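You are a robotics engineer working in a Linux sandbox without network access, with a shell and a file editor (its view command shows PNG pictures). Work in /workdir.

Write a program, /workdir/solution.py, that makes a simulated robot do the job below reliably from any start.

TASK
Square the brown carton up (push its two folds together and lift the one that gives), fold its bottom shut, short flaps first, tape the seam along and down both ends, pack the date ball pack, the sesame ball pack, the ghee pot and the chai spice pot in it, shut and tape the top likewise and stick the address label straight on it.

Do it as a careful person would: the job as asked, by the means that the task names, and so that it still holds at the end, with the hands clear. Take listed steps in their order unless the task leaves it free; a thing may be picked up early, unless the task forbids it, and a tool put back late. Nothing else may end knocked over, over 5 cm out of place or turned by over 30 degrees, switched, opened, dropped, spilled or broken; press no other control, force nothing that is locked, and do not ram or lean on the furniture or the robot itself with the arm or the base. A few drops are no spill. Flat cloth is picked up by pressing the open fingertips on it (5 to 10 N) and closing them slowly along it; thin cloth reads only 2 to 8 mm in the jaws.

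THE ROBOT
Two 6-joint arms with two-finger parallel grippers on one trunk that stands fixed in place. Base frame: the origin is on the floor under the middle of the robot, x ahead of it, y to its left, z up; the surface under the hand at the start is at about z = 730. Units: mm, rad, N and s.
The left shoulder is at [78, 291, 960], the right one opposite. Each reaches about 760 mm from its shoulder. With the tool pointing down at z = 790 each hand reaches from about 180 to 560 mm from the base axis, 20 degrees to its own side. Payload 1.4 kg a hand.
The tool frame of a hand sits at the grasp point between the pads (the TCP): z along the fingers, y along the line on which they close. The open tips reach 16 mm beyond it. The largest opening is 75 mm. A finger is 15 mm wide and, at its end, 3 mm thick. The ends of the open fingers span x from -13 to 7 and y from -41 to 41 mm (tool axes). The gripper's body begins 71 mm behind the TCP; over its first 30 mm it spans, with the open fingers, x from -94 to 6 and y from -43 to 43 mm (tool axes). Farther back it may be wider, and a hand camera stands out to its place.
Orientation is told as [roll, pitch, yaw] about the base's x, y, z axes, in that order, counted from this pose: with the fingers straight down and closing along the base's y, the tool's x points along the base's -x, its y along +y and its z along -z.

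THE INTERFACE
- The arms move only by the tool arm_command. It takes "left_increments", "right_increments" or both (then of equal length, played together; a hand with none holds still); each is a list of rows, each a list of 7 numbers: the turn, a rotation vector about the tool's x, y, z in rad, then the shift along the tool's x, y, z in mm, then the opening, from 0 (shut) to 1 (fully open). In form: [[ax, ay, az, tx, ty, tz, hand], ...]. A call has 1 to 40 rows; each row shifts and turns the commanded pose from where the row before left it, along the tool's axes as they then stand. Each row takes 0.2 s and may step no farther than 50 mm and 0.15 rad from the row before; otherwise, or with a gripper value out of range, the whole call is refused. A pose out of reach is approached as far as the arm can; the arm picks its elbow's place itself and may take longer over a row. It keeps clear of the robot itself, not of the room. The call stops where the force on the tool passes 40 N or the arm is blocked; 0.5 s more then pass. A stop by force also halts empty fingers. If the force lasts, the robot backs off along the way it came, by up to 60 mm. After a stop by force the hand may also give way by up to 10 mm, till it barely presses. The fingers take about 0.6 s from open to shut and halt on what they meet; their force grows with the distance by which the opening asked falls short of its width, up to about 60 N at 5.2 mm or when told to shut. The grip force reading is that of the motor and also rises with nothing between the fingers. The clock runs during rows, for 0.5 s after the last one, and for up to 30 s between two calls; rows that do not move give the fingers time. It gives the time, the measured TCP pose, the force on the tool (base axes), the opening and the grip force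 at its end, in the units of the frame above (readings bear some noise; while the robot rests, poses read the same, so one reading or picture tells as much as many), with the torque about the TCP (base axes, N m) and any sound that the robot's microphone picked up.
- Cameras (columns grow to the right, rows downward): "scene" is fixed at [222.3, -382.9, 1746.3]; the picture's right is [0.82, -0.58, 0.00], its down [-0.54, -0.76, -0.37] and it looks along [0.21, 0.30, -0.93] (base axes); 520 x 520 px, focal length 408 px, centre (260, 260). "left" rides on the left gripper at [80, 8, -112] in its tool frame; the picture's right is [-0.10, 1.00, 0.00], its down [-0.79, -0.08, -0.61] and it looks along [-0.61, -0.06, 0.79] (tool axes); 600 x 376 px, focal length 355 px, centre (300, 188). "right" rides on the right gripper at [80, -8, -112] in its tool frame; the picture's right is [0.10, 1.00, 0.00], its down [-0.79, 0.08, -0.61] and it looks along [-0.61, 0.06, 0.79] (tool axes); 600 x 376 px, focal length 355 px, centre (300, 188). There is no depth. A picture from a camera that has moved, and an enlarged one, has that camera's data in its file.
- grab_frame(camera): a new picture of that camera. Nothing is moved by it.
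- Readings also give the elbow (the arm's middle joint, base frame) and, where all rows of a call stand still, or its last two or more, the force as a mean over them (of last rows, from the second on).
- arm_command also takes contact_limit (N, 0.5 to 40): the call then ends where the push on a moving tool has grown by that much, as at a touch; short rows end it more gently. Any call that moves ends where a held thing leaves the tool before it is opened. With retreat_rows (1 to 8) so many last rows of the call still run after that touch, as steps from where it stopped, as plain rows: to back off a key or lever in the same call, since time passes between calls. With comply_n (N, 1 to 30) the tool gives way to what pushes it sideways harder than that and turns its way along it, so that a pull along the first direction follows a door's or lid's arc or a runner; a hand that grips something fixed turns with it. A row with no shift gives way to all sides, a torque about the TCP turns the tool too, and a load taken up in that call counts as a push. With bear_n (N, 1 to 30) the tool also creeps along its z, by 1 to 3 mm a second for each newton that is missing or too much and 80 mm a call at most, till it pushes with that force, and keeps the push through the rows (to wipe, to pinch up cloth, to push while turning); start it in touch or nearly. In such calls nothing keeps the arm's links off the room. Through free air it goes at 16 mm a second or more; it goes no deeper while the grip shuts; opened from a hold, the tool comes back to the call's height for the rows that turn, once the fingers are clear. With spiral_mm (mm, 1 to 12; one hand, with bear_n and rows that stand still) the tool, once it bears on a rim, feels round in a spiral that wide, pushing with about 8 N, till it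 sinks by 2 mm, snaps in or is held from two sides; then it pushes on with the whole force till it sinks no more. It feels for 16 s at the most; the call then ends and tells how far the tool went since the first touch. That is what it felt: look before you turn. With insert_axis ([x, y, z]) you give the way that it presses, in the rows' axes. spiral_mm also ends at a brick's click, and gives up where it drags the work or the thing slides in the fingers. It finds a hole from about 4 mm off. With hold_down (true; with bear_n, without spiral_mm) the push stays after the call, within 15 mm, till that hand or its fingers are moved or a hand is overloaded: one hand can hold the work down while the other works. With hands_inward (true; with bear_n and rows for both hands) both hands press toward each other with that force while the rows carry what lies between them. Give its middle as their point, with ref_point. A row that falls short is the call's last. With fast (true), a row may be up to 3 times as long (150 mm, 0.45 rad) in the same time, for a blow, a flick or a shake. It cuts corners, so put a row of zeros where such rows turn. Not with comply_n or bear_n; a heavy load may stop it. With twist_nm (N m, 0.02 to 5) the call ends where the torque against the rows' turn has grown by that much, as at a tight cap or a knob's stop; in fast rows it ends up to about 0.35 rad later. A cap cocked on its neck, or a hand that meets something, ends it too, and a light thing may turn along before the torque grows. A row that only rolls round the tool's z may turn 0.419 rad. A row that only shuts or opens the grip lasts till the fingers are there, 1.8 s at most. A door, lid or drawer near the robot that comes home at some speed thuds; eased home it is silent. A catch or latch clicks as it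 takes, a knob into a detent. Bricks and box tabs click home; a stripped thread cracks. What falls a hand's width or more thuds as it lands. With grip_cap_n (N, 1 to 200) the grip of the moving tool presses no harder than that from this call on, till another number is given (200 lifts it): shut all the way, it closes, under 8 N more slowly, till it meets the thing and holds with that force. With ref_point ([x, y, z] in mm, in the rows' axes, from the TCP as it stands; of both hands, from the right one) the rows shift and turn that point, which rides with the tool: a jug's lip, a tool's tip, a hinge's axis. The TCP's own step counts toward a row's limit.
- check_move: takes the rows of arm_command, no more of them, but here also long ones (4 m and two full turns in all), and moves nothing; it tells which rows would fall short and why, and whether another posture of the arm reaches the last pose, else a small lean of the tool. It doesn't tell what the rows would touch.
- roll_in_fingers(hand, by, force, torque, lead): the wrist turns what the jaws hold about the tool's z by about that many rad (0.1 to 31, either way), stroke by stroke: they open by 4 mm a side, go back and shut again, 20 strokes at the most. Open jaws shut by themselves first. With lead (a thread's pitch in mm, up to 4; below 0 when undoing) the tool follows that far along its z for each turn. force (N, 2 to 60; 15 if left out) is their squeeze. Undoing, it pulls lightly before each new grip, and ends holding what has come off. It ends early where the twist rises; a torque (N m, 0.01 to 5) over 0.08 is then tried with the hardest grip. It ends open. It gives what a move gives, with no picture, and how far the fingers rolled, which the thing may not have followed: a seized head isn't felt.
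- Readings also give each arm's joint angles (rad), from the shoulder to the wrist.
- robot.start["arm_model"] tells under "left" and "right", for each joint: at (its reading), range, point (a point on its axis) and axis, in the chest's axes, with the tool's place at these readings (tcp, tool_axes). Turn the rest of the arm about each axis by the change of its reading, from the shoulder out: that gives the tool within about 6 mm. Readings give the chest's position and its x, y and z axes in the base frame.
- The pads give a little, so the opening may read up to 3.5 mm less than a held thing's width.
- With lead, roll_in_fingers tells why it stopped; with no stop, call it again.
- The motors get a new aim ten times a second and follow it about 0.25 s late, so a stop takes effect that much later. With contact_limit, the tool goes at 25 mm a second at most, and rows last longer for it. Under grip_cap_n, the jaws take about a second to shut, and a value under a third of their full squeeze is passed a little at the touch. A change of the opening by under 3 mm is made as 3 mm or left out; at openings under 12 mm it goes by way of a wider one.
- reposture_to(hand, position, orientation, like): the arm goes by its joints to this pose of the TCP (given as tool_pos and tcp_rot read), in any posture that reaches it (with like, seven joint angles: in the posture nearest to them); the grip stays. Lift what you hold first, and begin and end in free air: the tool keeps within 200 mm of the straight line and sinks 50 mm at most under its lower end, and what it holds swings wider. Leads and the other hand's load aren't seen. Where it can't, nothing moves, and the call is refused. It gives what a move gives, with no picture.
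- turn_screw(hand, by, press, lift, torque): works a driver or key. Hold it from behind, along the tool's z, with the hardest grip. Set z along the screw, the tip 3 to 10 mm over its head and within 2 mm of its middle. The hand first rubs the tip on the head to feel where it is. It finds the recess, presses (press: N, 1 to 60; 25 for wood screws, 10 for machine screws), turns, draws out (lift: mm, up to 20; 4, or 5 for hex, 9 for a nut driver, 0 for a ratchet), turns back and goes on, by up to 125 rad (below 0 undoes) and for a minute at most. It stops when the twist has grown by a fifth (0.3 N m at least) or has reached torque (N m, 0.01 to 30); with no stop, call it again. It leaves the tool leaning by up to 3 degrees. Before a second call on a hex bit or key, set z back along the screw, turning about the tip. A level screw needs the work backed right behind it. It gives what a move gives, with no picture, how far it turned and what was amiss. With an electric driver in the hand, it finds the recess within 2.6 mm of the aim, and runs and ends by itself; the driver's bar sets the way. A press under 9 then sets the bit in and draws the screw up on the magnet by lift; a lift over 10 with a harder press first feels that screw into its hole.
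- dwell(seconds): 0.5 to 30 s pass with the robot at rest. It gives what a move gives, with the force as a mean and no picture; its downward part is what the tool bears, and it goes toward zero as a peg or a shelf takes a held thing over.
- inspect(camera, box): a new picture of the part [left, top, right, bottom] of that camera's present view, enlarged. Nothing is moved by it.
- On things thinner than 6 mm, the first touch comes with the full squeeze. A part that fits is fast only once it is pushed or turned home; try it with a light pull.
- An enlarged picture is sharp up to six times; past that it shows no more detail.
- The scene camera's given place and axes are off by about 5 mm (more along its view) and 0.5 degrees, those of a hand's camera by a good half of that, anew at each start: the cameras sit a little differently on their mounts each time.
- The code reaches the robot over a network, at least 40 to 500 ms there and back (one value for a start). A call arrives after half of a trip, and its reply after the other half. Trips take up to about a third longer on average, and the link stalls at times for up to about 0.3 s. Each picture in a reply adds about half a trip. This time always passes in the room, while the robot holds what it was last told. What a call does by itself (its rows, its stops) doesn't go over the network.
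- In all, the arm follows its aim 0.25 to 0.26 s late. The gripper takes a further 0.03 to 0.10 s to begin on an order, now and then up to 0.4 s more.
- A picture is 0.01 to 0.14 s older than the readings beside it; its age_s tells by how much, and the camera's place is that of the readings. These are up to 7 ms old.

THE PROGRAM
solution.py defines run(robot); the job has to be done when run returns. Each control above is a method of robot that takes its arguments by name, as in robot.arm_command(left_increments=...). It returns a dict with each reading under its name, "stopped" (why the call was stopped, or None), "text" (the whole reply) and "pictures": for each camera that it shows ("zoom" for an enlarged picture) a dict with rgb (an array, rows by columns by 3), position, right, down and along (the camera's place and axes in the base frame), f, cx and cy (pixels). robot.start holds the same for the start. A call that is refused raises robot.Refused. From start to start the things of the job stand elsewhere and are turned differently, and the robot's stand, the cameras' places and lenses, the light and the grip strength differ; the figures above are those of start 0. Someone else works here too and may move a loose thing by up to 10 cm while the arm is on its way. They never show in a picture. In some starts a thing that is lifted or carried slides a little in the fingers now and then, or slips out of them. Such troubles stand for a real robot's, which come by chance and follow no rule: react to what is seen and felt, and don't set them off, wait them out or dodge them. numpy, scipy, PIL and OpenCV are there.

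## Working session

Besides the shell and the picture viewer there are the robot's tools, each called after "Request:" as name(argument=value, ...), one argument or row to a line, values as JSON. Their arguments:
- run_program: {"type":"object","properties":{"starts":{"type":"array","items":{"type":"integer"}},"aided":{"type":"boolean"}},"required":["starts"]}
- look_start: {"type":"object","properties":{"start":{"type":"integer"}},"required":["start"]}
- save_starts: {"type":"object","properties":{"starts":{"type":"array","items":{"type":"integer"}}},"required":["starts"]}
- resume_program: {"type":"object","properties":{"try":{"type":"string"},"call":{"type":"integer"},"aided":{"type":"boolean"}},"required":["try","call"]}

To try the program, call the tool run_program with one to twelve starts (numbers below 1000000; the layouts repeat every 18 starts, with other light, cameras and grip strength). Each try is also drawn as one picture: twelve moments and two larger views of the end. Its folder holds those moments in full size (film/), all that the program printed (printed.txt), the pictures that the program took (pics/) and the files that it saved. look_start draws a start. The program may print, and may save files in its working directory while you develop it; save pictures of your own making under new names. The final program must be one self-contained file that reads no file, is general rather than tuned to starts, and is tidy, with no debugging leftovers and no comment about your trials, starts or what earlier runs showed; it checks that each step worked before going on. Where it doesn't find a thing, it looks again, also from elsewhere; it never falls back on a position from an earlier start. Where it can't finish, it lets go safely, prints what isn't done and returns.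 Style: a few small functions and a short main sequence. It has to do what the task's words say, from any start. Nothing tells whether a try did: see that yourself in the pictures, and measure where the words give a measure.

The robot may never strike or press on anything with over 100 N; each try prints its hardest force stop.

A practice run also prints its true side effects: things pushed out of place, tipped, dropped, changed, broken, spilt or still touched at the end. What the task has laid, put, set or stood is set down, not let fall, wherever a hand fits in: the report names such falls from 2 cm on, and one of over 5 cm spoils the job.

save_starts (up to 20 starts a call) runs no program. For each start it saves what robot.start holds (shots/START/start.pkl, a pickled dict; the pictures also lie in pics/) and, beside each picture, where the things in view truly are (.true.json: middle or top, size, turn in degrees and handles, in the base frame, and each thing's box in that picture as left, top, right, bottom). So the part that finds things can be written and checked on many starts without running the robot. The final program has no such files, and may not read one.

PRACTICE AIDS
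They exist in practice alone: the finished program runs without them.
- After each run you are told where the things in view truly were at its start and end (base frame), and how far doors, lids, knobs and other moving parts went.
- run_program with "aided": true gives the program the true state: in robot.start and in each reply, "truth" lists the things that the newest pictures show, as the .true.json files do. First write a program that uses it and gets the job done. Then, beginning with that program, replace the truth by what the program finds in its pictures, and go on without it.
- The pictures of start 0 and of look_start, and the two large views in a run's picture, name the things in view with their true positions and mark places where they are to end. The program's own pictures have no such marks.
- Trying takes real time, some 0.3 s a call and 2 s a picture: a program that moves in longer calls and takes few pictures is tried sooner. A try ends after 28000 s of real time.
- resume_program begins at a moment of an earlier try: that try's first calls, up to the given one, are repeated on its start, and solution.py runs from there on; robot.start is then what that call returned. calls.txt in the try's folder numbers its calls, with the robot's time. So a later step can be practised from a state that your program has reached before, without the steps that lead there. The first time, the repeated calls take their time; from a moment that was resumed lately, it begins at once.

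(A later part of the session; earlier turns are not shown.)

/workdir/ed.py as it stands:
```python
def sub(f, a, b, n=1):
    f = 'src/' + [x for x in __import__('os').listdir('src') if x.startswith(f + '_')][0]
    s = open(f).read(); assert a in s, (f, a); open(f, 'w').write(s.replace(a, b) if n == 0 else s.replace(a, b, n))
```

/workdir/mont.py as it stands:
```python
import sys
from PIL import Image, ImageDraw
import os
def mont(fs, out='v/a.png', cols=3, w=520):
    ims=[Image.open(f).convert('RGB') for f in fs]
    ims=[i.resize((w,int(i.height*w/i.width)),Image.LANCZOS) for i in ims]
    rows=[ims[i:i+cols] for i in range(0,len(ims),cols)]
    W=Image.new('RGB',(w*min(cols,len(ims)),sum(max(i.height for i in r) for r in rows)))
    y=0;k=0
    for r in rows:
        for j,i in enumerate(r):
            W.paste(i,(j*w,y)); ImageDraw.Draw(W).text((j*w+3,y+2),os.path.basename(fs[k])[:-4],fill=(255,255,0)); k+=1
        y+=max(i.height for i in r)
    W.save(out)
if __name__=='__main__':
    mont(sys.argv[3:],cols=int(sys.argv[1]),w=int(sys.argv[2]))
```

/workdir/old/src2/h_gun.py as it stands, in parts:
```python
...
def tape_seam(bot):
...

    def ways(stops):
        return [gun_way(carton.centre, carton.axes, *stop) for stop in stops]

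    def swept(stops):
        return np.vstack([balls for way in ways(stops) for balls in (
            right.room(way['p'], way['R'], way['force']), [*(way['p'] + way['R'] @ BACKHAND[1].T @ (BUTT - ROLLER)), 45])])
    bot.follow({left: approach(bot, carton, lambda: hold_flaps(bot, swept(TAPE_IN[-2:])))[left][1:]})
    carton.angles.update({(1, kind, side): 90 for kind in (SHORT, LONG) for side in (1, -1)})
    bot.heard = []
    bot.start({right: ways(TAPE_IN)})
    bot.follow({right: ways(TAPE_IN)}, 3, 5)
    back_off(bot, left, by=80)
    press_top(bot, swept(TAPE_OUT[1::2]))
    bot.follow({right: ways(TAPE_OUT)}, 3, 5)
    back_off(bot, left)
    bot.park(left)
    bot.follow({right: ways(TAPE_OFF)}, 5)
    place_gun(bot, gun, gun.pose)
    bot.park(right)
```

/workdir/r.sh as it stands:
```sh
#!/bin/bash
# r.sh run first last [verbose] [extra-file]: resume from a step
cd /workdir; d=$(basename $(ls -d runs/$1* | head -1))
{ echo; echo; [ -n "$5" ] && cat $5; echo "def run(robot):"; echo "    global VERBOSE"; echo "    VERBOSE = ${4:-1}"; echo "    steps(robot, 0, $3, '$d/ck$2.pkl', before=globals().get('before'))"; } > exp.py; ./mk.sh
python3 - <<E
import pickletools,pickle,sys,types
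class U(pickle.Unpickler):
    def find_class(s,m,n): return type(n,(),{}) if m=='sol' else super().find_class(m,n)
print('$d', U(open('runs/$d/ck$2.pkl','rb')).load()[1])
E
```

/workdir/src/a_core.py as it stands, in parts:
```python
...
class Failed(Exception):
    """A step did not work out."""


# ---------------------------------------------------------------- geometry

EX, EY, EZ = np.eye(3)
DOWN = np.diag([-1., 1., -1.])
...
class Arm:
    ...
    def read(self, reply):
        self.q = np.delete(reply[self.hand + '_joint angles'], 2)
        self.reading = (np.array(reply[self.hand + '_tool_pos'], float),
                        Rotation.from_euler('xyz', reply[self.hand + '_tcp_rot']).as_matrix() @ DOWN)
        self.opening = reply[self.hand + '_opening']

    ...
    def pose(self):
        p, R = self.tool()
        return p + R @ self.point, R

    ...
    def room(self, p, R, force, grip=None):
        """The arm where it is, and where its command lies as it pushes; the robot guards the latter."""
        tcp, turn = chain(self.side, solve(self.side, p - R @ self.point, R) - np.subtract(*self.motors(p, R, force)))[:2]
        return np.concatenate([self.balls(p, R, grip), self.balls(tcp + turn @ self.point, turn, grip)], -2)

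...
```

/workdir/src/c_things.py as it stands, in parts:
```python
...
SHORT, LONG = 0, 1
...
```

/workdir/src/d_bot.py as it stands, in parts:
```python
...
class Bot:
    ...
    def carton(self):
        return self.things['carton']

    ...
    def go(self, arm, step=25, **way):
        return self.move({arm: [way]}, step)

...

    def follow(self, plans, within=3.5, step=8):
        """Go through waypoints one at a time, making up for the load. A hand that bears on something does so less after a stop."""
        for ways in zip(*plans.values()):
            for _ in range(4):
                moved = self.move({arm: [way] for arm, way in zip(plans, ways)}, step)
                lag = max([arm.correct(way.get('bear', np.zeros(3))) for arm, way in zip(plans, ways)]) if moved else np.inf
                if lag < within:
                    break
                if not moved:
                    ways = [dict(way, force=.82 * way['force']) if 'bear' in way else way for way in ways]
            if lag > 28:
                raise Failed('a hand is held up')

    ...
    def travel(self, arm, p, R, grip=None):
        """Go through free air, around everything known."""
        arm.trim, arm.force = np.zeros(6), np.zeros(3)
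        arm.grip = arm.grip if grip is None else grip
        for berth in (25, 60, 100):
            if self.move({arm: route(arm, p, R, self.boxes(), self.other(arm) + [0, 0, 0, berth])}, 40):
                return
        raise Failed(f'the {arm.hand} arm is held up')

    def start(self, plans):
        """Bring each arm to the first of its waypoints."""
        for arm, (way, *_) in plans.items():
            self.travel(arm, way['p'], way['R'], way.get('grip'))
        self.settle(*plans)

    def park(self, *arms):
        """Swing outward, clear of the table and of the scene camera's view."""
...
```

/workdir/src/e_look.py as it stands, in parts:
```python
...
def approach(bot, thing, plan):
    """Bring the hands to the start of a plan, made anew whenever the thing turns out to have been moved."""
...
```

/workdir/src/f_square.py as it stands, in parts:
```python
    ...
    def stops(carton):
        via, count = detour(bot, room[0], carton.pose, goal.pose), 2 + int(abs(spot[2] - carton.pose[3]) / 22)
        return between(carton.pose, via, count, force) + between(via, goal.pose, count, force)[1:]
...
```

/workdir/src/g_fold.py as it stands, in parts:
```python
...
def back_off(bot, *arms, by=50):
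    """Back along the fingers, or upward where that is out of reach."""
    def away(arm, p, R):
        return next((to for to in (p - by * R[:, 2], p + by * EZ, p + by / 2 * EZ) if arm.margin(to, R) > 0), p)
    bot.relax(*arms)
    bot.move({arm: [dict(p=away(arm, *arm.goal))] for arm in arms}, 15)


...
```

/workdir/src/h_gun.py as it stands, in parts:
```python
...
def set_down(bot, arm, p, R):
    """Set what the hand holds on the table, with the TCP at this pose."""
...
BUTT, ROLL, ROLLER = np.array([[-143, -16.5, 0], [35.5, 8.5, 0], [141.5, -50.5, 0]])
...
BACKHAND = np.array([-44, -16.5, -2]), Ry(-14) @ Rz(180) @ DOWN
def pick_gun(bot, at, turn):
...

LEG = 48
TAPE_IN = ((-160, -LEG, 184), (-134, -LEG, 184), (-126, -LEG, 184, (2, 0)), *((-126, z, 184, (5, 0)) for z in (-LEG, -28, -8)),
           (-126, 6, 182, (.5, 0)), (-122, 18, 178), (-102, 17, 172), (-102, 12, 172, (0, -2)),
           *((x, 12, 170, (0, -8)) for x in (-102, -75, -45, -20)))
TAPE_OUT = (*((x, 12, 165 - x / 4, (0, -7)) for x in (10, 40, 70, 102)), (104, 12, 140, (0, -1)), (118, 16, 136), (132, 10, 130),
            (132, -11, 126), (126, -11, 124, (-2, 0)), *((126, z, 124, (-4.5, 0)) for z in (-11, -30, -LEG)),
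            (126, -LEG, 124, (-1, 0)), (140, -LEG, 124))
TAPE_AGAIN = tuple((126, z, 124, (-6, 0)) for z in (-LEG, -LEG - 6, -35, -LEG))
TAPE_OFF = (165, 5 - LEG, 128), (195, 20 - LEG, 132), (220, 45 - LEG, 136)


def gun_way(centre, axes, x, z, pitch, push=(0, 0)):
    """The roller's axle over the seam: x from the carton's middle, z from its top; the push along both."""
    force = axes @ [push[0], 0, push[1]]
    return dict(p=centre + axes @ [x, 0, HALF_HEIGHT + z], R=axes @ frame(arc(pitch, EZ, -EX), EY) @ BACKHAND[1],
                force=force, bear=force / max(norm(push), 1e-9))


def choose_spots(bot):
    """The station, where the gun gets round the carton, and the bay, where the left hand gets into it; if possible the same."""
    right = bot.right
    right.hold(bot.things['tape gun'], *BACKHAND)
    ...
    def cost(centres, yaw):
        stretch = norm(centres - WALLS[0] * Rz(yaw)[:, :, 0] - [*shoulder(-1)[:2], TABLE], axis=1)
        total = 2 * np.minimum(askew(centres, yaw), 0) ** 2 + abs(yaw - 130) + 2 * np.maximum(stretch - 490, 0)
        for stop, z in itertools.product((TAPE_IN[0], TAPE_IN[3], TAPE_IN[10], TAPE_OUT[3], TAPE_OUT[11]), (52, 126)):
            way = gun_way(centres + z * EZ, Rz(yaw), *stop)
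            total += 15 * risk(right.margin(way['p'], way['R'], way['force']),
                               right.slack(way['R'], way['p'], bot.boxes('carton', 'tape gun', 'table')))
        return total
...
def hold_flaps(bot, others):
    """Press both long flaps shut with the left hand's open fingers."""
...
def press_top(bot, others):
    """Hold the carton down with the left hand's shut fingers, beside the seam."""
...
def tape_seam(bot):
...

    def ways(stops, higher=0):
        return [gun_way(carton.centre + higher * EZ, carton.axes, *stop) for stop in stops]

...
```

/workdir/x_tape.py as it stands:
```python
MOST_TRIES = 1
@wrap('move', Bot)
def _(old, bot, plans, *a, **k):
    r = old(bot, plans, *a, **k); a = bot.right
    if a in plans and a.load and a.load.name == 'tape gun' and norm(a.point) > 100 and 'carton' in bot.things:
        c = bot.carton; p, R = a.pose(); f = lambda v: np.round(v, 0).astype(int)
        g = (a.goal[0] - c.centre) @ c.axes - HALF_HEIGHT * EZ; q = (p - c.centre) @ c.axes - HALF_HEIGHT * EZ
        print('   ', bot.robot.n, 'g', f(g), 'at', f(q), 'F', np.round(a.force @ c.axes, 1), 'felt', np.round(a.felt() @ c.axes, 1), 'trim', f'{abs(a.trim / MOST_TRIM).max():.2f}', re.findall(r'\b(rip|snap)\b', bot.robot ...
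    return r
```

Request:
resume_program(
  try="103_start250",
  call=523,
)

```text
start 250: the program ran to its end; ended at 1147 s after 2 calls; force stops 0; side effects: post carton back bottom is still touched; post carton front bottom is still touched; post gun is still touched; picture: runs/107_start250/film.png
truly, at the start (base frame, mm): brown carton middle [393.0, -279.0, 732.0], turned -104.0 degrees; date ball pack middle [405.0, 150.0, 761.0], turned 22.0 degrees; brown carton inside top [350.0, -268.0, 808.0], turned -104.0 degrees; sesame ball pack middle [437.0, 71.0, 761.0], turned 22.0 degrees; ghee pot middle [432.0, -34.0, 763.0], turned 22.0 degrees; chai spice pot middle [515.0, 1.0, 761.0], turned 22.0 degrees; address label middle [634.0, -97.0, 805.0], turned -101.0 degrees; brown carton left bottom flap middle [319.0, -224.0, 738.0], turned to 0.0 degrees (shut 90.0, open 0.0); brown carton front bottom flap middle [307.0, -257.0, 732.0], turned to 0.0 degrees (shut 90.0, open 0.0); brown carton left wall middle [401.0, -245.0, 738.0], turned to 2.0 degrees (shut 90.0, open 0.0); brown carton left top flap middle [484.0, -265.0, 738.0], turned to 0.0 degrees (shut 90.0, open 0.0); order board middle [443.0, 57.0, 736.0], turned 22.0 degrees; brown carton front top flap middle [479.0, -300.0, 732.0], turned to 0.0 degrees (shut 90.0, open 0.0); brown carton back bottom flap middle [270.0, -403.0, 741.0], turned to 0.0 degrees (shut 90.0, open 0.0); brown carton back wall middle [357.0, -424.0, 741.0], turned to 178.0 degrees (shut 90.0, open 0.0); brown carton back top flap middle [443.0, -446.0, 741.0], turned to 0.0 degrees (shut 90.0, open 0.0)
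truly, at the end (base frame, mm): brown carton middle [414.0, -278.0, 857.0], turned -54.0 degrees; date ball pack middle [405.0, 150.0, 761.0], turned 22.0 degrees; brown carton inside top [476.0, -232.0, 901.0], turned -54.0 degrees; sesame ball pack middle [437.0, 71.0, 761.0], turned 22.0 degrees; ghee pot middle [432.0, -34.0, 763.0], turned 22.0 degrees; address label middle [634.0, -97.0, 805.0], turned -101.0 degrees; brown carton left bottom flap middle [433.0, -173.0, 903.0], turned to 90.0 degrees (shut 90.0, open 0.0); red tape gun middle [548.0, -350.0, 1039.0], turned -70.0 degrees; brown carton left wall middle [410.0, -142.0, 856.0], turned to 89.5 degrees (shut 90.0, open 0.0); brown carton front bottom flap middle [445.0, -255.0, 907.0], turned to 90.3 degrees (shut 90.0, open 0.0); brown carton back bottom flap middle [508.0, -210.0, 907.0], turned to 90.3 degrees (shut 90.0, open 0.0); brown carton back wall middle [539.0, -188.0, 856.0], turned to 90.5 degrees (shut 90.0, open 0.0); brown carton right bottom flap middle [520.0, -292.0, 899.0], turned to 95.7 degrees (shut 90.0, open 0.0); brown carton front top flap middle [414.0, -277.0, 768.0], turned to 0.4 degrees (shut 90.0, open 0.0); brown carton right wall middle [542.0, -323.0, 857.0], turned to 89.5 degrees (shut 90.0, open 0.0); label feeder middle [659.0, -102.0, 767.0], turned -101.0 degrees
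truly, parts that move: brown carton left bottom flap turns from 90 (shut) to 0 (open) degrees: 0 at the start, 0 to 90 on the way, 90 at the end; brown carton front bottom flap turns from 90 (shut) to 0 (open) degrees: 0 at the start, 0 to 90.3 on the way, 90.3 at the end; brown carton left wall turns from 90 (shut) to 0 (open) degrees: 2 at the start, 2 to 89.9 on the way, 89.5 at the end; brown carton left top flap turns from 90 (shut) to 0 (open) degrees: 0 at the start, 0 to 0 on the way, 0 at the end; brown carton front top flap turns from 90 (shut) to 0 (open) degrees: 0 at the start, -0.8 to 0.6 on the way, 0.4 at the end; brown carton back bottom flap turns from 90 (shut) to 0 (open) degrees: 0 at the start, 0 to 90.3 on the way, 90.3 at the end; brown carton back wall turns from 90 (shut) to 0 (open) degrees: 178 at the start, 90.1 to 178 on the way, 90.5 at the end; brown carton back top flap turns from 90 (shut) to 0 (open) degrees: 0 at the start, 0 to 1.4 on the way, 1.1 at the end
```

```bash
cd /workdir && d=$(ls -d runs/107*); ls $d $d/film; python3 mont.py 2 760 $d/left.png $d/right.png $(ls $d/film/* | tail -2)
```

```text
runs/107_start250:
calls.txt
film
film.png
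left.png
pics
printed.txt
right.png
solution.py

runs/107_start250/film:
00_998s.png
01_998s.png
02_1055s.png
03_1055s.png
04_1055s.png
05_1055s.png
06_1111s.png
07_1111s.png
08_1111s.png
09_1111s.png
10_1147s.png
11_1147s.png
```

View /workdir/v/a.png

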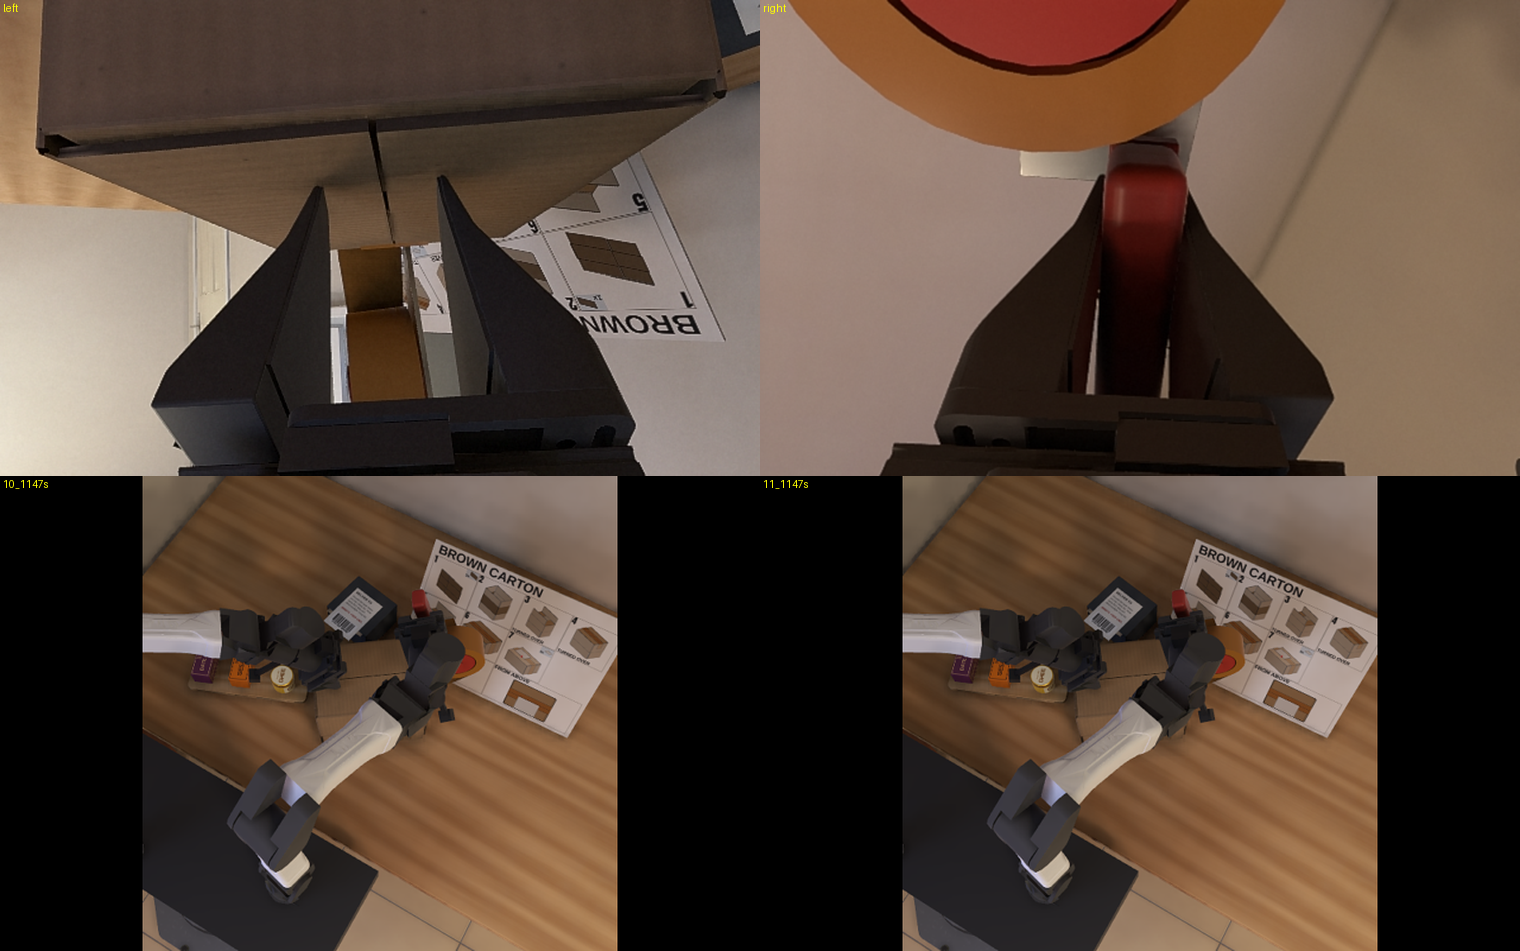

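```bash
cd /workdir; grep -h "^  tape " runs/10[0-3]*/log.txt | cut -c1-200 | awk 'NR%3==0' | head -24
```

```text
  tape  R-128,-46 R-128,-32 R-128,-11 R-103,12 R-82,13 R-44,13 R-19,13 RR16,13 R34,13 R74,13 RR95,13 R122,-13 R121,-24 R122,-46 S220,-2
  tape  R-127,-48 R-127,-33 R-128,-8 R-115,9 R-83,9 R-45,8 R-20,8 RR13,8 R35,7 R76,7 R94,7 R96,7 R124,-16 R123,-31 R123,-51 S219,-8
  tape  R-126,-47 R-126,-32 R-126,-9 R-116,7 R-85,10 R-42,10 R-19,10 RR14,11 R34,11 R73,11 RR97,11 R126,-12 R127,-31 R126,-50 S221,-5
  tape  R-129,-47 R-129,-30 R-128,-10 R-100,9 R-79,9 R-43,10 R-18,9 RR13,9 R38,8 RR68,10 RR104,10 R113,-11 R114,-30 R114,-49 S221,-5
  tape  R-131,-45 R-131,-34 R-132,-8 R-105,10 R-84,11 R-44,11 R-18,11 R14,11 RR37,11 RR72,11 R98,12 R118,-15 R119,-28 S220,-4
  tape  R-127,-47 R-127,-30 R-127,-10 R-98,8 R-82,9 R-42,9 R-19,8 RR11,8 R34,8 RR69,8 RR97,9 R127,-16 R127,-31 R127,-50 S220,-6
  tape  R-130,-47 R-130,-34 R-131,-12 R-107,14 R-80,15 R-45,15 R-18,15 RR16,15 R33,15 RR73,14 RR102,14 R127,-8 R127,-26 R126,-43 S219,1
  tape  R-125,-50 R-125,-34 R-124,-7 R-101,10 R-75,10 R-39,11 R-24,10 RR21,10 R31,10 R76,11 RR96,10 R128,-11 R117,-25 R118,-46 S221,-4
  tape  R-129,-47 R-128,-33 R-129,-10 R-102,6 R-87,8 R-43,7 R-19,8 RR14,8 R37,8 R38,7 R72,8 RR101,9 R120,-29 R120,-52 R119,-39 R119,-45 S220,-7
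  tape  R-125,-48 R-125,-32 R-125,-9 R-115,10 R-82,10 R-43,10 R-20,10 RR14,9 R38,10 RR70,10 RR100,10 R128,-13 R128,-30 R128,-49 S219,-6
  tape  R-125,-48 R-124,-31 R-125,-7 R-102,12 R-81,12 R-43,13 R-18,12 RR16,10 R35,11 RR73,11 R97,10 R99,10 R129,-12 R127,-27 R128,-46 S219,-3
  tape  R-125,-50 R-125,-31 R-126,-7 R-104,11 R-79,12 R-43,11 R-18,12 RR16,11 R31,12 RR74,12 RR100,12 R128,-10 R128,-28 R128,-48 S219,-2
  tape  R-128,-46 R-128,-32 R-127,-9 R-115,8 R-87,8 R-43,8 R-21,9 RR14,8 R39,8 RR69,9 RR99,8 R122,-16 R122,-32 R122,-51 S219,-7
  tape  R-128,-48 R-128,-34 R-128,-9 R-103,9 R-81,10 R-44,10 R-19,9 RR13,9 RR40,10 R67,10 RR103,11 R118,-16 R107,-50 R107,-41 R108,-43 S193,-35
  tape  S-197,-15 R-129,-47 R-129,-31 R-130,-8 R-101,10 R-87,9 R-43,9 R-18,9 RR14,8 R36,8 R38,9 RR73,8 R100,8 R117,-13 R116,-30 R116,-52 R116,-46 R116,-49 S220,-7
  tape  R-125,-47 R-125,-31 R-126,-11 R-118,10 R-82,11 R-42,11 R-19,11 RR15,11 R34,10 RR73,11 RR98,11 R124,-12 R124,-28 R123,-47 S221,-4
  tape  R-126,-47 R-126,-33 R-127,-10 R-113,9 R-86,9 R-41,8 R-22,8 RR14,8 R36,8 R40,8 R71,8 RR98,8 R125,-15 R125,-31 R125,-52 S219,-6
  tape  R-123,-48 R-123,-33 R-123,-8 R-103,11 R-81,11 R-44,11 R-19,11 RR14,11 R36,10 RR73,10 R97,10 R100,9 R129,-12 R129,-32 R129,-48 S220,-3
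  tape  R-127,-45 R-124,-31 R-123,-8 R-96,9 R-84,11 R-45,11 R-20,11 R-19,11 RR16,12 R36,12 RR73,12 R101,13 S79,37
  tape  R-129,-48 R-129,-32 R-129,-10 R-103,10 R-87,10 R-42,11 R-26,10 R16,9 R33,9 R36,10 RR75,10 R93,10 R124,-14 R125,-31 R123,-51 S220,-4
```

```bash
cd /workdir && cat src/g_fold.py; grep -n "def bearable" -A12 src/*.py
```

```text
# ---------------------------------------------------------------- folding

def flap_way(bot, kind, side, angle, radius, force=0, shift=0, off=5, grip=0, both=False):
    """A fingertip on a flap's outer face."""
    carton = bot.carton
    crease, along, normal = carton.flap(kind, side, angle)
    folded = {(1, kind, s): angle for s in ((1, -1) if both else (side,))}
    return dict(p=carton.centre + crease + radius * along + shift * carton.axes[:, 1 - kind] + off * normal,
                force=-force * normal, grip=grip, boxes=bot.boxes('carton') + carton.boxes(folded))


def straddle(carton, side, tilts, lean=0):
    """Tool axes whose fingers close across the carton, the +y finger toward one long wall."""
    return carton.axes @ Rz(90 - 90 * side) @ Rx(-lean) @ Ry(-np.array(tilts)) @ DOWN


def bearable(arm, way):
    """Less force where the joints would give so far that the robot takes the arm for blocked."""
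    give = norm(np.subtract(*arm.motors(way['p'], way['R'], way['force'])))
    return dict(way, force=way['force'] * .2 / max(give, .2))


def back_off(bot, *arms, by=50):
    """Back along the fingers, or upward where that is out of reach."""
    def away(arm, p, R):
        return next((to for to in (p - by * R[:, 2], p + by * EZ, p + by / 2 * EZ) if arm.margin(to, R) > 0), p)
    bot.relax(*arms)
    bot.move({arm: [dict(p=away(arm, *arm.goal))] for arm in arms}, 15)


def withdraw(bot):
    """Take the hands off whatever they touch, put back what they hold, and park."""
    for arm in bot.arms:
        arm.goal = arm.pose()
    back_off(bot, *bot.arms, by=40)
    for arm in sorted(bot.arms, key=lambda arm: arm.mass):
        if arm.load:
            set_down(bot, arm, *arm.taken)
        bot.park(arm)


def crease_ways(bot, pusher, holder):
    for arm in bot.arms:
        arm.use(TIP)
    tilt, yaw = grid(range(0, 43, 3), range(-180, 180, 15))
    pin = [dict(p=bot.carton.at(50 * holder.side, -79, 0) + h * EZ, force=-f * EZ, bear=EZ * (f > 0), grip=.7, boxes=bot.boxes(),
                turns=Rz(yaw) @ Ry(-tilt) @ DOWN, cost=tilt / 12) for h, f in ((45, 0), (5, 0), (0, 8), (0, 18))]
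    orient(holder, pin, steady=50)
    pin[-1] = bearable(holder, pin[-1])
    others = holder.room(pin[-1]['p'], pin[-1]['R'], pin[-1]['force'], .7)
    push = [dict(flap_way(bot, SHORT, pusher.side, a, 55, min(2.3 * i, 4.5), 20, 4 if i else 25), others=others)
            for i, a in enumerate((0, 0, 12, 24, 36, 48, 60, 72))]
    orient(pusher, push)
    return {holder: pin, pusher: push}


def crease_short_flap(bot, side):
    """Bend a short flap in while the other hand pins the lying carton square. Between the long flaps it then keeps it so."""
    if bot.tries:
        lay_ready(bot)
    carton, (pusher, holder) = bot.carton, bot.arms[::side]
    pin, push = approach(bot, carton, lambda: crease_ways(bot, pusher, holder)).values()
    angle = max(range(84, 95, 2), key=lambda angle: fit(bot.views, carton.like(angle=angle), 8, 2)[1])
    along, middle = carton.axes[:, 0], carton.centre
    top = pin[-1]['p'] + 2 * WALLS[1] * np.cos(np.radians(angle + side)) * along
    bot.follow({holder: pin[1:2]})
    bot.move({holder: [*pin[2:], dict(p=top)]}, 8)
    for way in push[1:]:
        bot.follow({pusher: [way], holder: [dict(p=top, force=pin[-1]['force'] - .4 * (way['force'] @ along) * along, bear=EZ)]})
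    sunk = holder.pose()[0][2] < top[2] - 15
    bot.relax(pusher)
    bot.move({pusher: [dict(way, force=0) for way in push[-2::-1]]}, 15)
    back_off(bot, holder)
    if sunk:
        raise Failed('the carton has sunk under the hand')
    carton.angle, carton.angles[1, SHORT, side] = 87, 36
    bot.park()
    if norm(locate(bot, carton, reach=50, turn=15).centre - middle) > 35:
        raise Failed('the carton has given way instead of the flap')


def fold_short_flaps(bot):
    """Fold both at once; a crease springs back, so they go far beyond level."""
    carton = bot.carton

    def plan():
        plans, start = {}, max(min(carton.angles[1, SHORT, side] for side in (1, -1)) - 8, 0)
        for arm, end in ((bot.left, 100), (bot.right, 160)):
            arm.use(TIP)
            angles = [start, start, *np.linspace(start + 6, 98, 8), *np.linspace(98, end, 5)[1:]]
            plans[arm] = [flap_way(bot, SHORT, arm.side, a, 55, min(2 * i, 4.5), off=5 if i else 24, both=True)
                          for i, a in enumerate(angles)]
        return orient_pair(plans)
    plans = approach(bot, carton, plan)
    bot.follow({arm: ways[1:] for arm, ways in plans.items()})
    bot.relax(*plans)
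    bot.move({arm: [dict(way, force=0) for way in ways[:4:-1]] for arm, ways in plans.items()}, 12)
    back_off(bot, *plans)
    carton.angle = np.clip(carton.angle, 87.5, 92.5)
    carton.angles.update({(1, SHORT, 1): 58, (1, SHORT, -1): 94})
    seen = read_flaps(bot, SHORT, 0, 36, 58, 94)
    if seen[1] < 30 or seen[-1] < 90:
        raise Failed('a short flap does not stay down')


LONG_ANGLES = 0, 0, 8, 18, 30, 42, 54, 65, 76, 88


def fold_near_flap(bot):
    """The left hand holds its short flap down and backs the far wall, while the right one folds the near long flap."""
    carton, (left, right) = bot.carton, bot.arms

    def plan():
        left.use(finger(-1, 62))
        brace = [dict(flap_way(bot, SHORT, 1, a, 35, f, -15, off, 62 / 75), boxes=bot.boxes('carton'))
                 for a, f, off in ((60, 0, 30), (60, 0, 30), (65, 1, 4), (85, 3, 3), (102, 5, 3))]
        orient(left, brace, straddle(carton, -1, range(30, 65, 5)))
        for way, back in zip(brace, (75, 0)):
            way['p'] = way['p'] - back * way['R'][:, 2] - 8 * carton.axes[:, 1]
        return {left: brace}
    bot.park(right)
    brace, across = approach(bot, carton, plan)[left], carton.axes[:, 1]
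    bot.follow({left: brace[1:]})
    carton.angles[1, SHORT, 1] = 100
    right.use(finger(-1, 66))
    near = [dict(flap_way(bot, LONG, 1, a, 57, min(3 * i, 7), 62, 4 if i else 22, 66 / 75), others=bot.other(right))
            for i, a in enumerate(LONG_ANGLES)]
    orient(right, near, straddle(carton, 1, range(-30, 45, 5), 20))
    bot.start({right: near})
    bot.follow({right: near[1:],
                left: [dict(force=brace[-1]['force'] - (way['force'] @ across) * across, bear=EZ) for way in near[1:]]})
    carton.angles[1, LONG, 1] = 88


def fold_far_flap(bot):
    """The right hand holds the near flap down and backs the near wall, while the left one folds the far long flap."""
    carton, (left, right) = bot.carton, bot.arms
    across = carton.axes[:, 1]
    right.trim = np.zeros(6)
    for radius in (50, 43, 36):
        right.use(finger(-1, radius + 8))
        bot.go(right, 4, **flap_way(bot, LONG, 1, 90, radius, 11, 62, 2, (radius + 8) / 75))
    bot.relax(left)
    bot.go(left, p=left.goal[0] - 95 * left.goal[1][:, 2] - 6 * across)
    carton.angles[1, SHORT, 1] = 88
    left.use(TIP)
    far = [flap_way(bot, LONG, -1, a, np.interp(a, (18, 60), (60, 49)), min(2.6 * i, 7.5), 62, 5 if i else 24)
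           for i, a in enumerate(LONG_ANGLES)]
    brace = [dict(force=-11 * EZ - (way['force'] @ across) * across, bear=EZ) for way in far]
    for way, mate in zip(far, brace):
        way['others'] = right.room(*right.goal, mate['force'])
    orient(left, far)
    bot.start({left: far})
    bot.follow({left: far[1:], right: brace[1:]})
    bot.relax(left, right)
    bot.move({arm: [dict(p=arm.goal[0] + 65 * EZ - 30 * arm.side * across)] for arm in bot.arms}, 10)
    carton.angles.update({(1, LONG, side): 48 for side in (1, -1)})


def fold_shut(bot):
    bot.heard = []
    if bot.carton.angles[1, LONG, 1]:
        bot.carton.angles[1, LONG, 1] = 48
        if all(read_flaps(bot, LONG, 0, 48).values()):
            return
    bring(bot, bot.station, loose=2)
    if not bot.carton.angles[1, LONG, 1]:
        fold_short_flaps(bot)
    fold_near_flap(bot)
    fold_far_flap(bot)
    if not all(read_flaps(bot, LONG, 0, 48).values()):
        raise Failed('a long flap has not folded')
src/g_fold.py:19:def bearable(arm, way):
src/g_fold.py-20-    """Less force where the joints would give so far that the robot takes the arm for blocked."""
src/g_fold.py-21-    give = norm(np.subtract(*arm.motors(way['p'], way['R'], way['force'])))
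src/g_fold.py-22-    return dict(way, force=way['force'] * .2 / max(give, .2))
src/g_fold.py-23-
src/g_fold.py-24-
src/g_fold.py-25-def back_off(bot, *arms, by=50):
src/g_fold.py-26-    """Back along the fingers, or upward where that is out of reach."""
src/g_fold.py-27-    def away(arm, p, R):
src/g_fold.py-28-        return next((to for to in (p - by * R[:, 2], p + by * EZ, p + by / 2 * EZ) if arm.margin(to, R) > 0), p)
src/g_fold.py-29-    bot.relax(*arms)
src/g_fold.py-30-    bot.move({arm: [dict(p=away(arm, *arm.goal))] for arm in arms}, 15)
src/g_fold.py-31-
```

```bash
cd /workdir && for f in runs/10[0-3]*/log.txt; do awk -v f=$f '/!! [0-9]* stopped/{n=$2; s=s" "n} /^#[0-9]/{if(s!="")print f, $1,$2,$3,$4, s; s=""}' $f; done | sed 's/runs.//; s/.log.txt//'
```

```text
100_start198 #2 square the carton  154 167 203 216
100_start203 #12 pack the date  572
100_start211 #20 stick the label  1070
101_start203 #18 tape the top  1014 1016 1018 1204 1206 1208
101_start219 #1 make room beside  95
102_start234 #14 draw the packs  627
103_start251 #18 tape the top  919
103_start257 #10 tape the bottom  452 454 456 634 776
103_start258 #14 draw the packs  680 701
```

```bash
cd /workdir && python3 - <<'E'
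from ed import sub
sub('a', '''    """A step did not work out."""
''', '''    """A step did not work out."""


class HeldUp(Failed):
    """A hand did not get where it was to go."""
''')
sub('d', "def follow(self, plans, within=3.5, step=8):", "def follow(self, plans, within=3.5, step=8, most=28):")
sub('d', '''            if lag > 28:
                raise Failed('a hand is held up')''', '''            if lag > most:
                raise HeldUp('a hand is held up')''')
sub('d', "raise Failed(f'the {arm.hand} arm is held up')", "raise HeldUp(f'the {arm.hand} arm is held up')")
s = open('src/h_gun.py').read()
a, b = s.index('LEG = 48'), s.index('def gun_way')
s = s[:a] + '''LEG = 48
UP_THE_END = (-160, -LEG, 184), (-134, -LEG, 184), (-126, -LEG, 184, (2, 0)), *((-126, z, 184, (5, 0)) for z in (-LEG, -28, -8))
FIRST_HALF = tuple((x, 12, 170, (0, -8)) for x in (-75, -45, -20))
SECOND_HALF = tuple((x, 12, 165 - x / 4, (0, -7)) for x in (10, 40, 70, 100))
DOWN_THE_END = tuple((126, z, 124, (-4.5, 0)) for z in (-30, -LEG))
ONCE_MORE = tuple((126, z, 124, (-6, 0)) for z in (-LEG, -LEG - 6, -35, -LEG))
OFF_THE_END = (126, -LEG, 124, (-1, 0)), (140, -LEG, 124)
AWAY = (165, 5 - LEG, 128), (195, 20 - LEG, 132), (220, 45 - LEG, 136)


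def onto_top(more=0):
    x = more - 99
    return (-126, 6, 182, (.5, 0)), (-122, 18, 178), (x, 17, 172), (x, 12, 172, (0, -2)), (x, 12, 170, (0, -8))


def onto_end(more=0):
    x, z = 133 + more, -12 - more / 2
    return (102, 12, 140, (0, -1)), (118, 16, 136), (x, 10, 130), (x, z, 126), (126, z, 124, (-2, 0)), (126, z, 124, (-4.5, 0))


''' + s[b:]
s = s.replace("(TAPE_IN[0], TAPE_IN[3], TAPE_IN[10], TAPE_OUT[3], TAPE_OUT[11])", "(UP_THE_END[0], UP_THE_END[3], onto_top()[-1], SECOND_HALF[-1], DOWN_THE_END[-1])")
a = s.index("    def ways(stops, higher=0):")
s = s[:a] + '''    def ways(stops):
        return [gun_way(carton.centre + higher * EZ, carton.axes, *stop) for stop in stops]

    def swept(stops):
        return np.vstack([balls for way in ways(stops) for balls in (
            right.room(way['p'], way['R'], way['force']), [*(way['p'] + way['R'] @ BACKHAND[1].T @ (BUTT - ROLLER)), 45])])

    def roll(stops, most=28):
        bot.follow({right: ways(stops)}, 3, 5, most)

    def round_edge(stops):
        """The roller may run back to the face that it came from; it then goes round again, and farther."""
        for more in (0, 7, 14):
            with contextlib.suppress(HeldUp):
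                return roll(stops(more), 13)
            right.trim = np.zeros(6)
        raise Failed('the roller does not get round the edge')
    bot.follow({left: approach(bot, carton, lambda: hold_flaps(bot, swept(FIRST_HALF[1:])))[left][1:]})
    carton.angles.update({(1, kind, side): 90 for kind in (SHORT, LONG) for side in (1, -1)})
    bot.start({right: ways(UP_THE_END)})
    bot.heard = []
    roll(UP_THE_END)
    round_edge(onto_top)
    roll(FIRST_HALF)
    higher = np.clip(right.pose()[0][2] - right.goal[0][2], -8, 8)
    back_off(bot, left, by=80)
    press_top(bot, swept((SECOND_HALF + onto_end() + DOWN_THE_END + OFF_THE_END)[1::2]))
    roll(SECOND_HALF)
    rips = len(bot.heard)
    round_edge(onto_end)
    roll(DOWN_THE_END)
    roll(ONCE_MORE * (len(bot.heard) < rips + 3) + OFF_THE_END)
    back_off(bot, left)
    bot.park(left)
    bot.follow({right: ways(AWAY)}, 5)
    set_down(bot, right, *right.taken)
    bot.park(right)
    if bot.heard.count('rip') < 15 or bot.heard[-1] != 'snap':
        raise Failed('the tape was not heard to run all the way')
'''
s = s.replace("    carton, (left, right) = bot.carton, bot.arms\n    pick_gun(bot, *BACKHAND)", "    carton, (left, right), higher = bot.carton, bot.arms, 0\n    pick_gun(bot, *BACKHAND)")
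open('src/h_gun.py', 'w').write(s)
sub('g', "    bot.heard = []\n", "")
E
grep -n "TAPE_" src/*.py dry*.py; sed -n 5,30p dry.py; ./r.sh 103_start257 10 10 1 x_tape.py
```

```text
for N in map(int, sys.argv[2:]):
    os.makedirs(f'/tmp/dry/{N}', exist_ok=True); os.chdir(f'/tmp/dry/{N}')
    G = {'__name__': 'dry'}; exec(compile(src, '/workdir/solution.py', 'exec'), G); G['DRY'] = True; G['VERBOSE'] = int(os.environ.get('V', 0))
    class Fake:
        Refused = KeyError
        def __init__(s): s.start = pickle.load(open(f'/workdir/shots/{N}/start.pkl', 'rb')); s.rows = 0
        def reply(s, **k):
            bot = G['LOG']['n'](); r = dict(s.start); r['text'] = 'clock: 0' + ' rip snap' * (bot.right.mass > 0 and len(bot.heard) < 40); r['stopped'] = None; r['truth'] = None
            s.rows += max([len(v) for n, v in k.items() if 'increments' in n] + [0]) + 4; r['clock'] = round(s.rows * .2)
            for a in bot.arms:
                q = a.motors(*a.goal, a.force)[0]; p, R = G['chain'](a.side, q)[:2]
                r[a.hand + '_joint angles'] = np.insert(q, 2, 0); r[a.hand + '_tool_pos'] = p; r[a.hand + '_tcp_rot'] = G['Rotation'].from_matrix(R @ G['DOWN']).as_euler('xyz')
                w = 0
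                for t in bot.things.values():
                    if np.linalg.norm(t.centre - a.goal[0]) < 70 and t.name.endswith(('pack', 'pot', 'gun')): w = 22 if 'gun' in t.name else t.size[1] - 1
                r[a.hand + '_opening'] = max(75 * a.grip, w, getattr(s, a.hand + 'w') if a.mass else 0); s.__dict__[a.hand + 'w'] = r[a.hand + '_opening']
            r['pictures'] = {k: s.start['pictures']['scene'] for k in ('zoom', 'scene', 'left', 'right')}
            return r
        def __getattr__(s, n): return s.reply
    def survey(bot):
        L, g = LAY[N], G
        for t, n in ((g['leaflet'](), 'leaflet'), (g['address_label'](), 'label'), (g['ball_pack'](g['GOODS'][0], 'purple'), 0), (g['ball_pack'](g['GOODS'][1], 'orange'), 0),
                     (g['flat_carton'](), 'flat carton'), (g['tape_gun'](), 0), (g['order_board'](), 0), (g['pot'](g['GOODS'][2], 'cream', 42, .07), 0), (g['pot'](g['GOODS'][3], 'green', 38, .04), 0)):
            t.pose = np.array(L[n or t.name], float); bot.things[t.name] = t
        bot.gun_home = bot.things['tape gun'].pose; bot.park()
    G['STEPS'] = (('survey', survey), *G['STEPS'][1:]); G['MOST_TRIES'] = 1
103_start257 427
```

Request:
resume_program(
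  try="103_start257",
  call=427,
  aided=true,
)

```text
start 257: the program ran to its end; ended at 1028 s after 109 calls; force stops 0; side effects: none; picture: runs/108_start257/film.png
truly, at the start (base frame, mm): brown carton middle [472.0, -167.0, 732.0], turned -95.0 degrees; date ball pack middle [667.0, 157.0, 761.0], turned -115.0 degrees; brown carton inside top [427.0, -162.0, 808.0], turned -95.0 degrees; sesame ball pack middle [590.0, 194.0, 761.0], turned -115.0 degrees; ghee pot middle [523.0, 275.0, 763.0], turned -115.0 degrees; chai spice pot middle [485.0, 193.0, 761.0], turned -115.0 degrees; address label middle [744.0, -23.0, 805.0], turned -88.0 degrees; brown carton left bottom flap middle [390.0, -124.0, 738.0], turned to 0.0 degrees (shut 90.0, open 0.0); brown carton front bottom flap middle [383.0, -158.0, 732.0], turned to 0.0 degrees (shut 90.0, open 0.0); brown carton left wall middle [475.0, -132.0, 738.0], turned to 2.0 degrees (shut 90.0, open 0.0); brown carton back bottom flap middle [369.0, -307.0, 741.0], turned to 0.0 degrees (shut 90.0, open 0.0); brown carton back wall middle [458.0, -316.0, 741.0], turned to 178.0 degrees (shut 90.0, open 0.0); brown carton right bottom flap middle [370.0, -343.0, 734.0], turned to -0.0 degrees (shut 90.0, open 0.0); brown carton left top flap middle [559.0, -140.0, 738.0], turned to 0.0 degrees (shut 90.0, open 0.0); brown carton front top flap middle [560.0, -175.0, 732.0], turned to 0.0 degrees (shut 90.0, open 0.0); brown carton right wall middle [454.0, -351.0, 734.0], turned to 2.0 degrees (shut 90.0, open 0.0)
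truly, at the end (base frame, mm): brown carton middle [399.0, -162.0, 856.0], turned -42.0 degrees; date ball pack middle [667.0, 157.0, 761.0], turned -115.0 degrees; brown carton inside top [451.0, -105.0, 901.0], turned -42.0 degrees; sesame ball pack middle [590.0, 194.0, 761.0], turned -115.0 degrees; ghee pot middle [523.0, 275.0, 763.0], turned -115.0 degrees; chai spice pot middle [485.0, 193.0, 761.0], turned -115.0 degrees; address label middle [744.0, -23.0, 805.0], turned -88.0 degrees; brown carton left wall middle [370.0, -32.0, 856.0], turned to 87.4 degrees (shut 90.0, open 0.0); order board middle [576.0, 200.0, 736.0], turned -115.0 degrees; brown carton left bottom flap middle [397.0, -59.0, 903.0], turned to 90.0 degrees (shut 90.0, open 0.0); brown carton left top flap middle [370.0, -32.0, 772.0], turned to 0.0 degrees (shut 90.0, open 0.0); brown carton back wall middle [507.0, -52.0, 856.0], turned to 92.6 degrees (shut 90.0, open 0.0)
truly, parts that move: brown carton left bottom flap turns from 90 (shut) to 0 (open) degrees: 0 at the start, 0 to 107 on the way, 90 at the end; brown carton front bottom flap turns from 90 (shut) to 0 (open) degrees: 0 at the start, -2 to 90.6 on the way, 90.2 at the end; brown carton left wall turns from 90 (shut) to 0 (open) degrees: 2 at the start, 2 to 135 on the way, 87.4 at the end; brown carton back bottom flap turns from 90 (shut) to 0 (open) degrees: 0 at the start, -1.6 to 90.3 on the way, 90.3 at the end; brown carton back wall turns from 90 (shut) to 0 (open) degrees: 178 at the start, 45 to 178 on the way, 92.6 at the end; brown carton right bottom flap turns from 90 (shut) to 0 (open) degrees: -0 at the start, -0 to 164.1 on the way, 96.1 at the end; brown carton left top flap turns from 90 (shut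) to 0 (open) degrees: 0 at the start, 0 to 0 on the way, 0 at the end; brown carton front top flap turns from 90 (shut) to 0 (open) degrees: 0 at the start, -1.9 to 2.1 on the way, 1.7 at the end
END 11 @ 536
```

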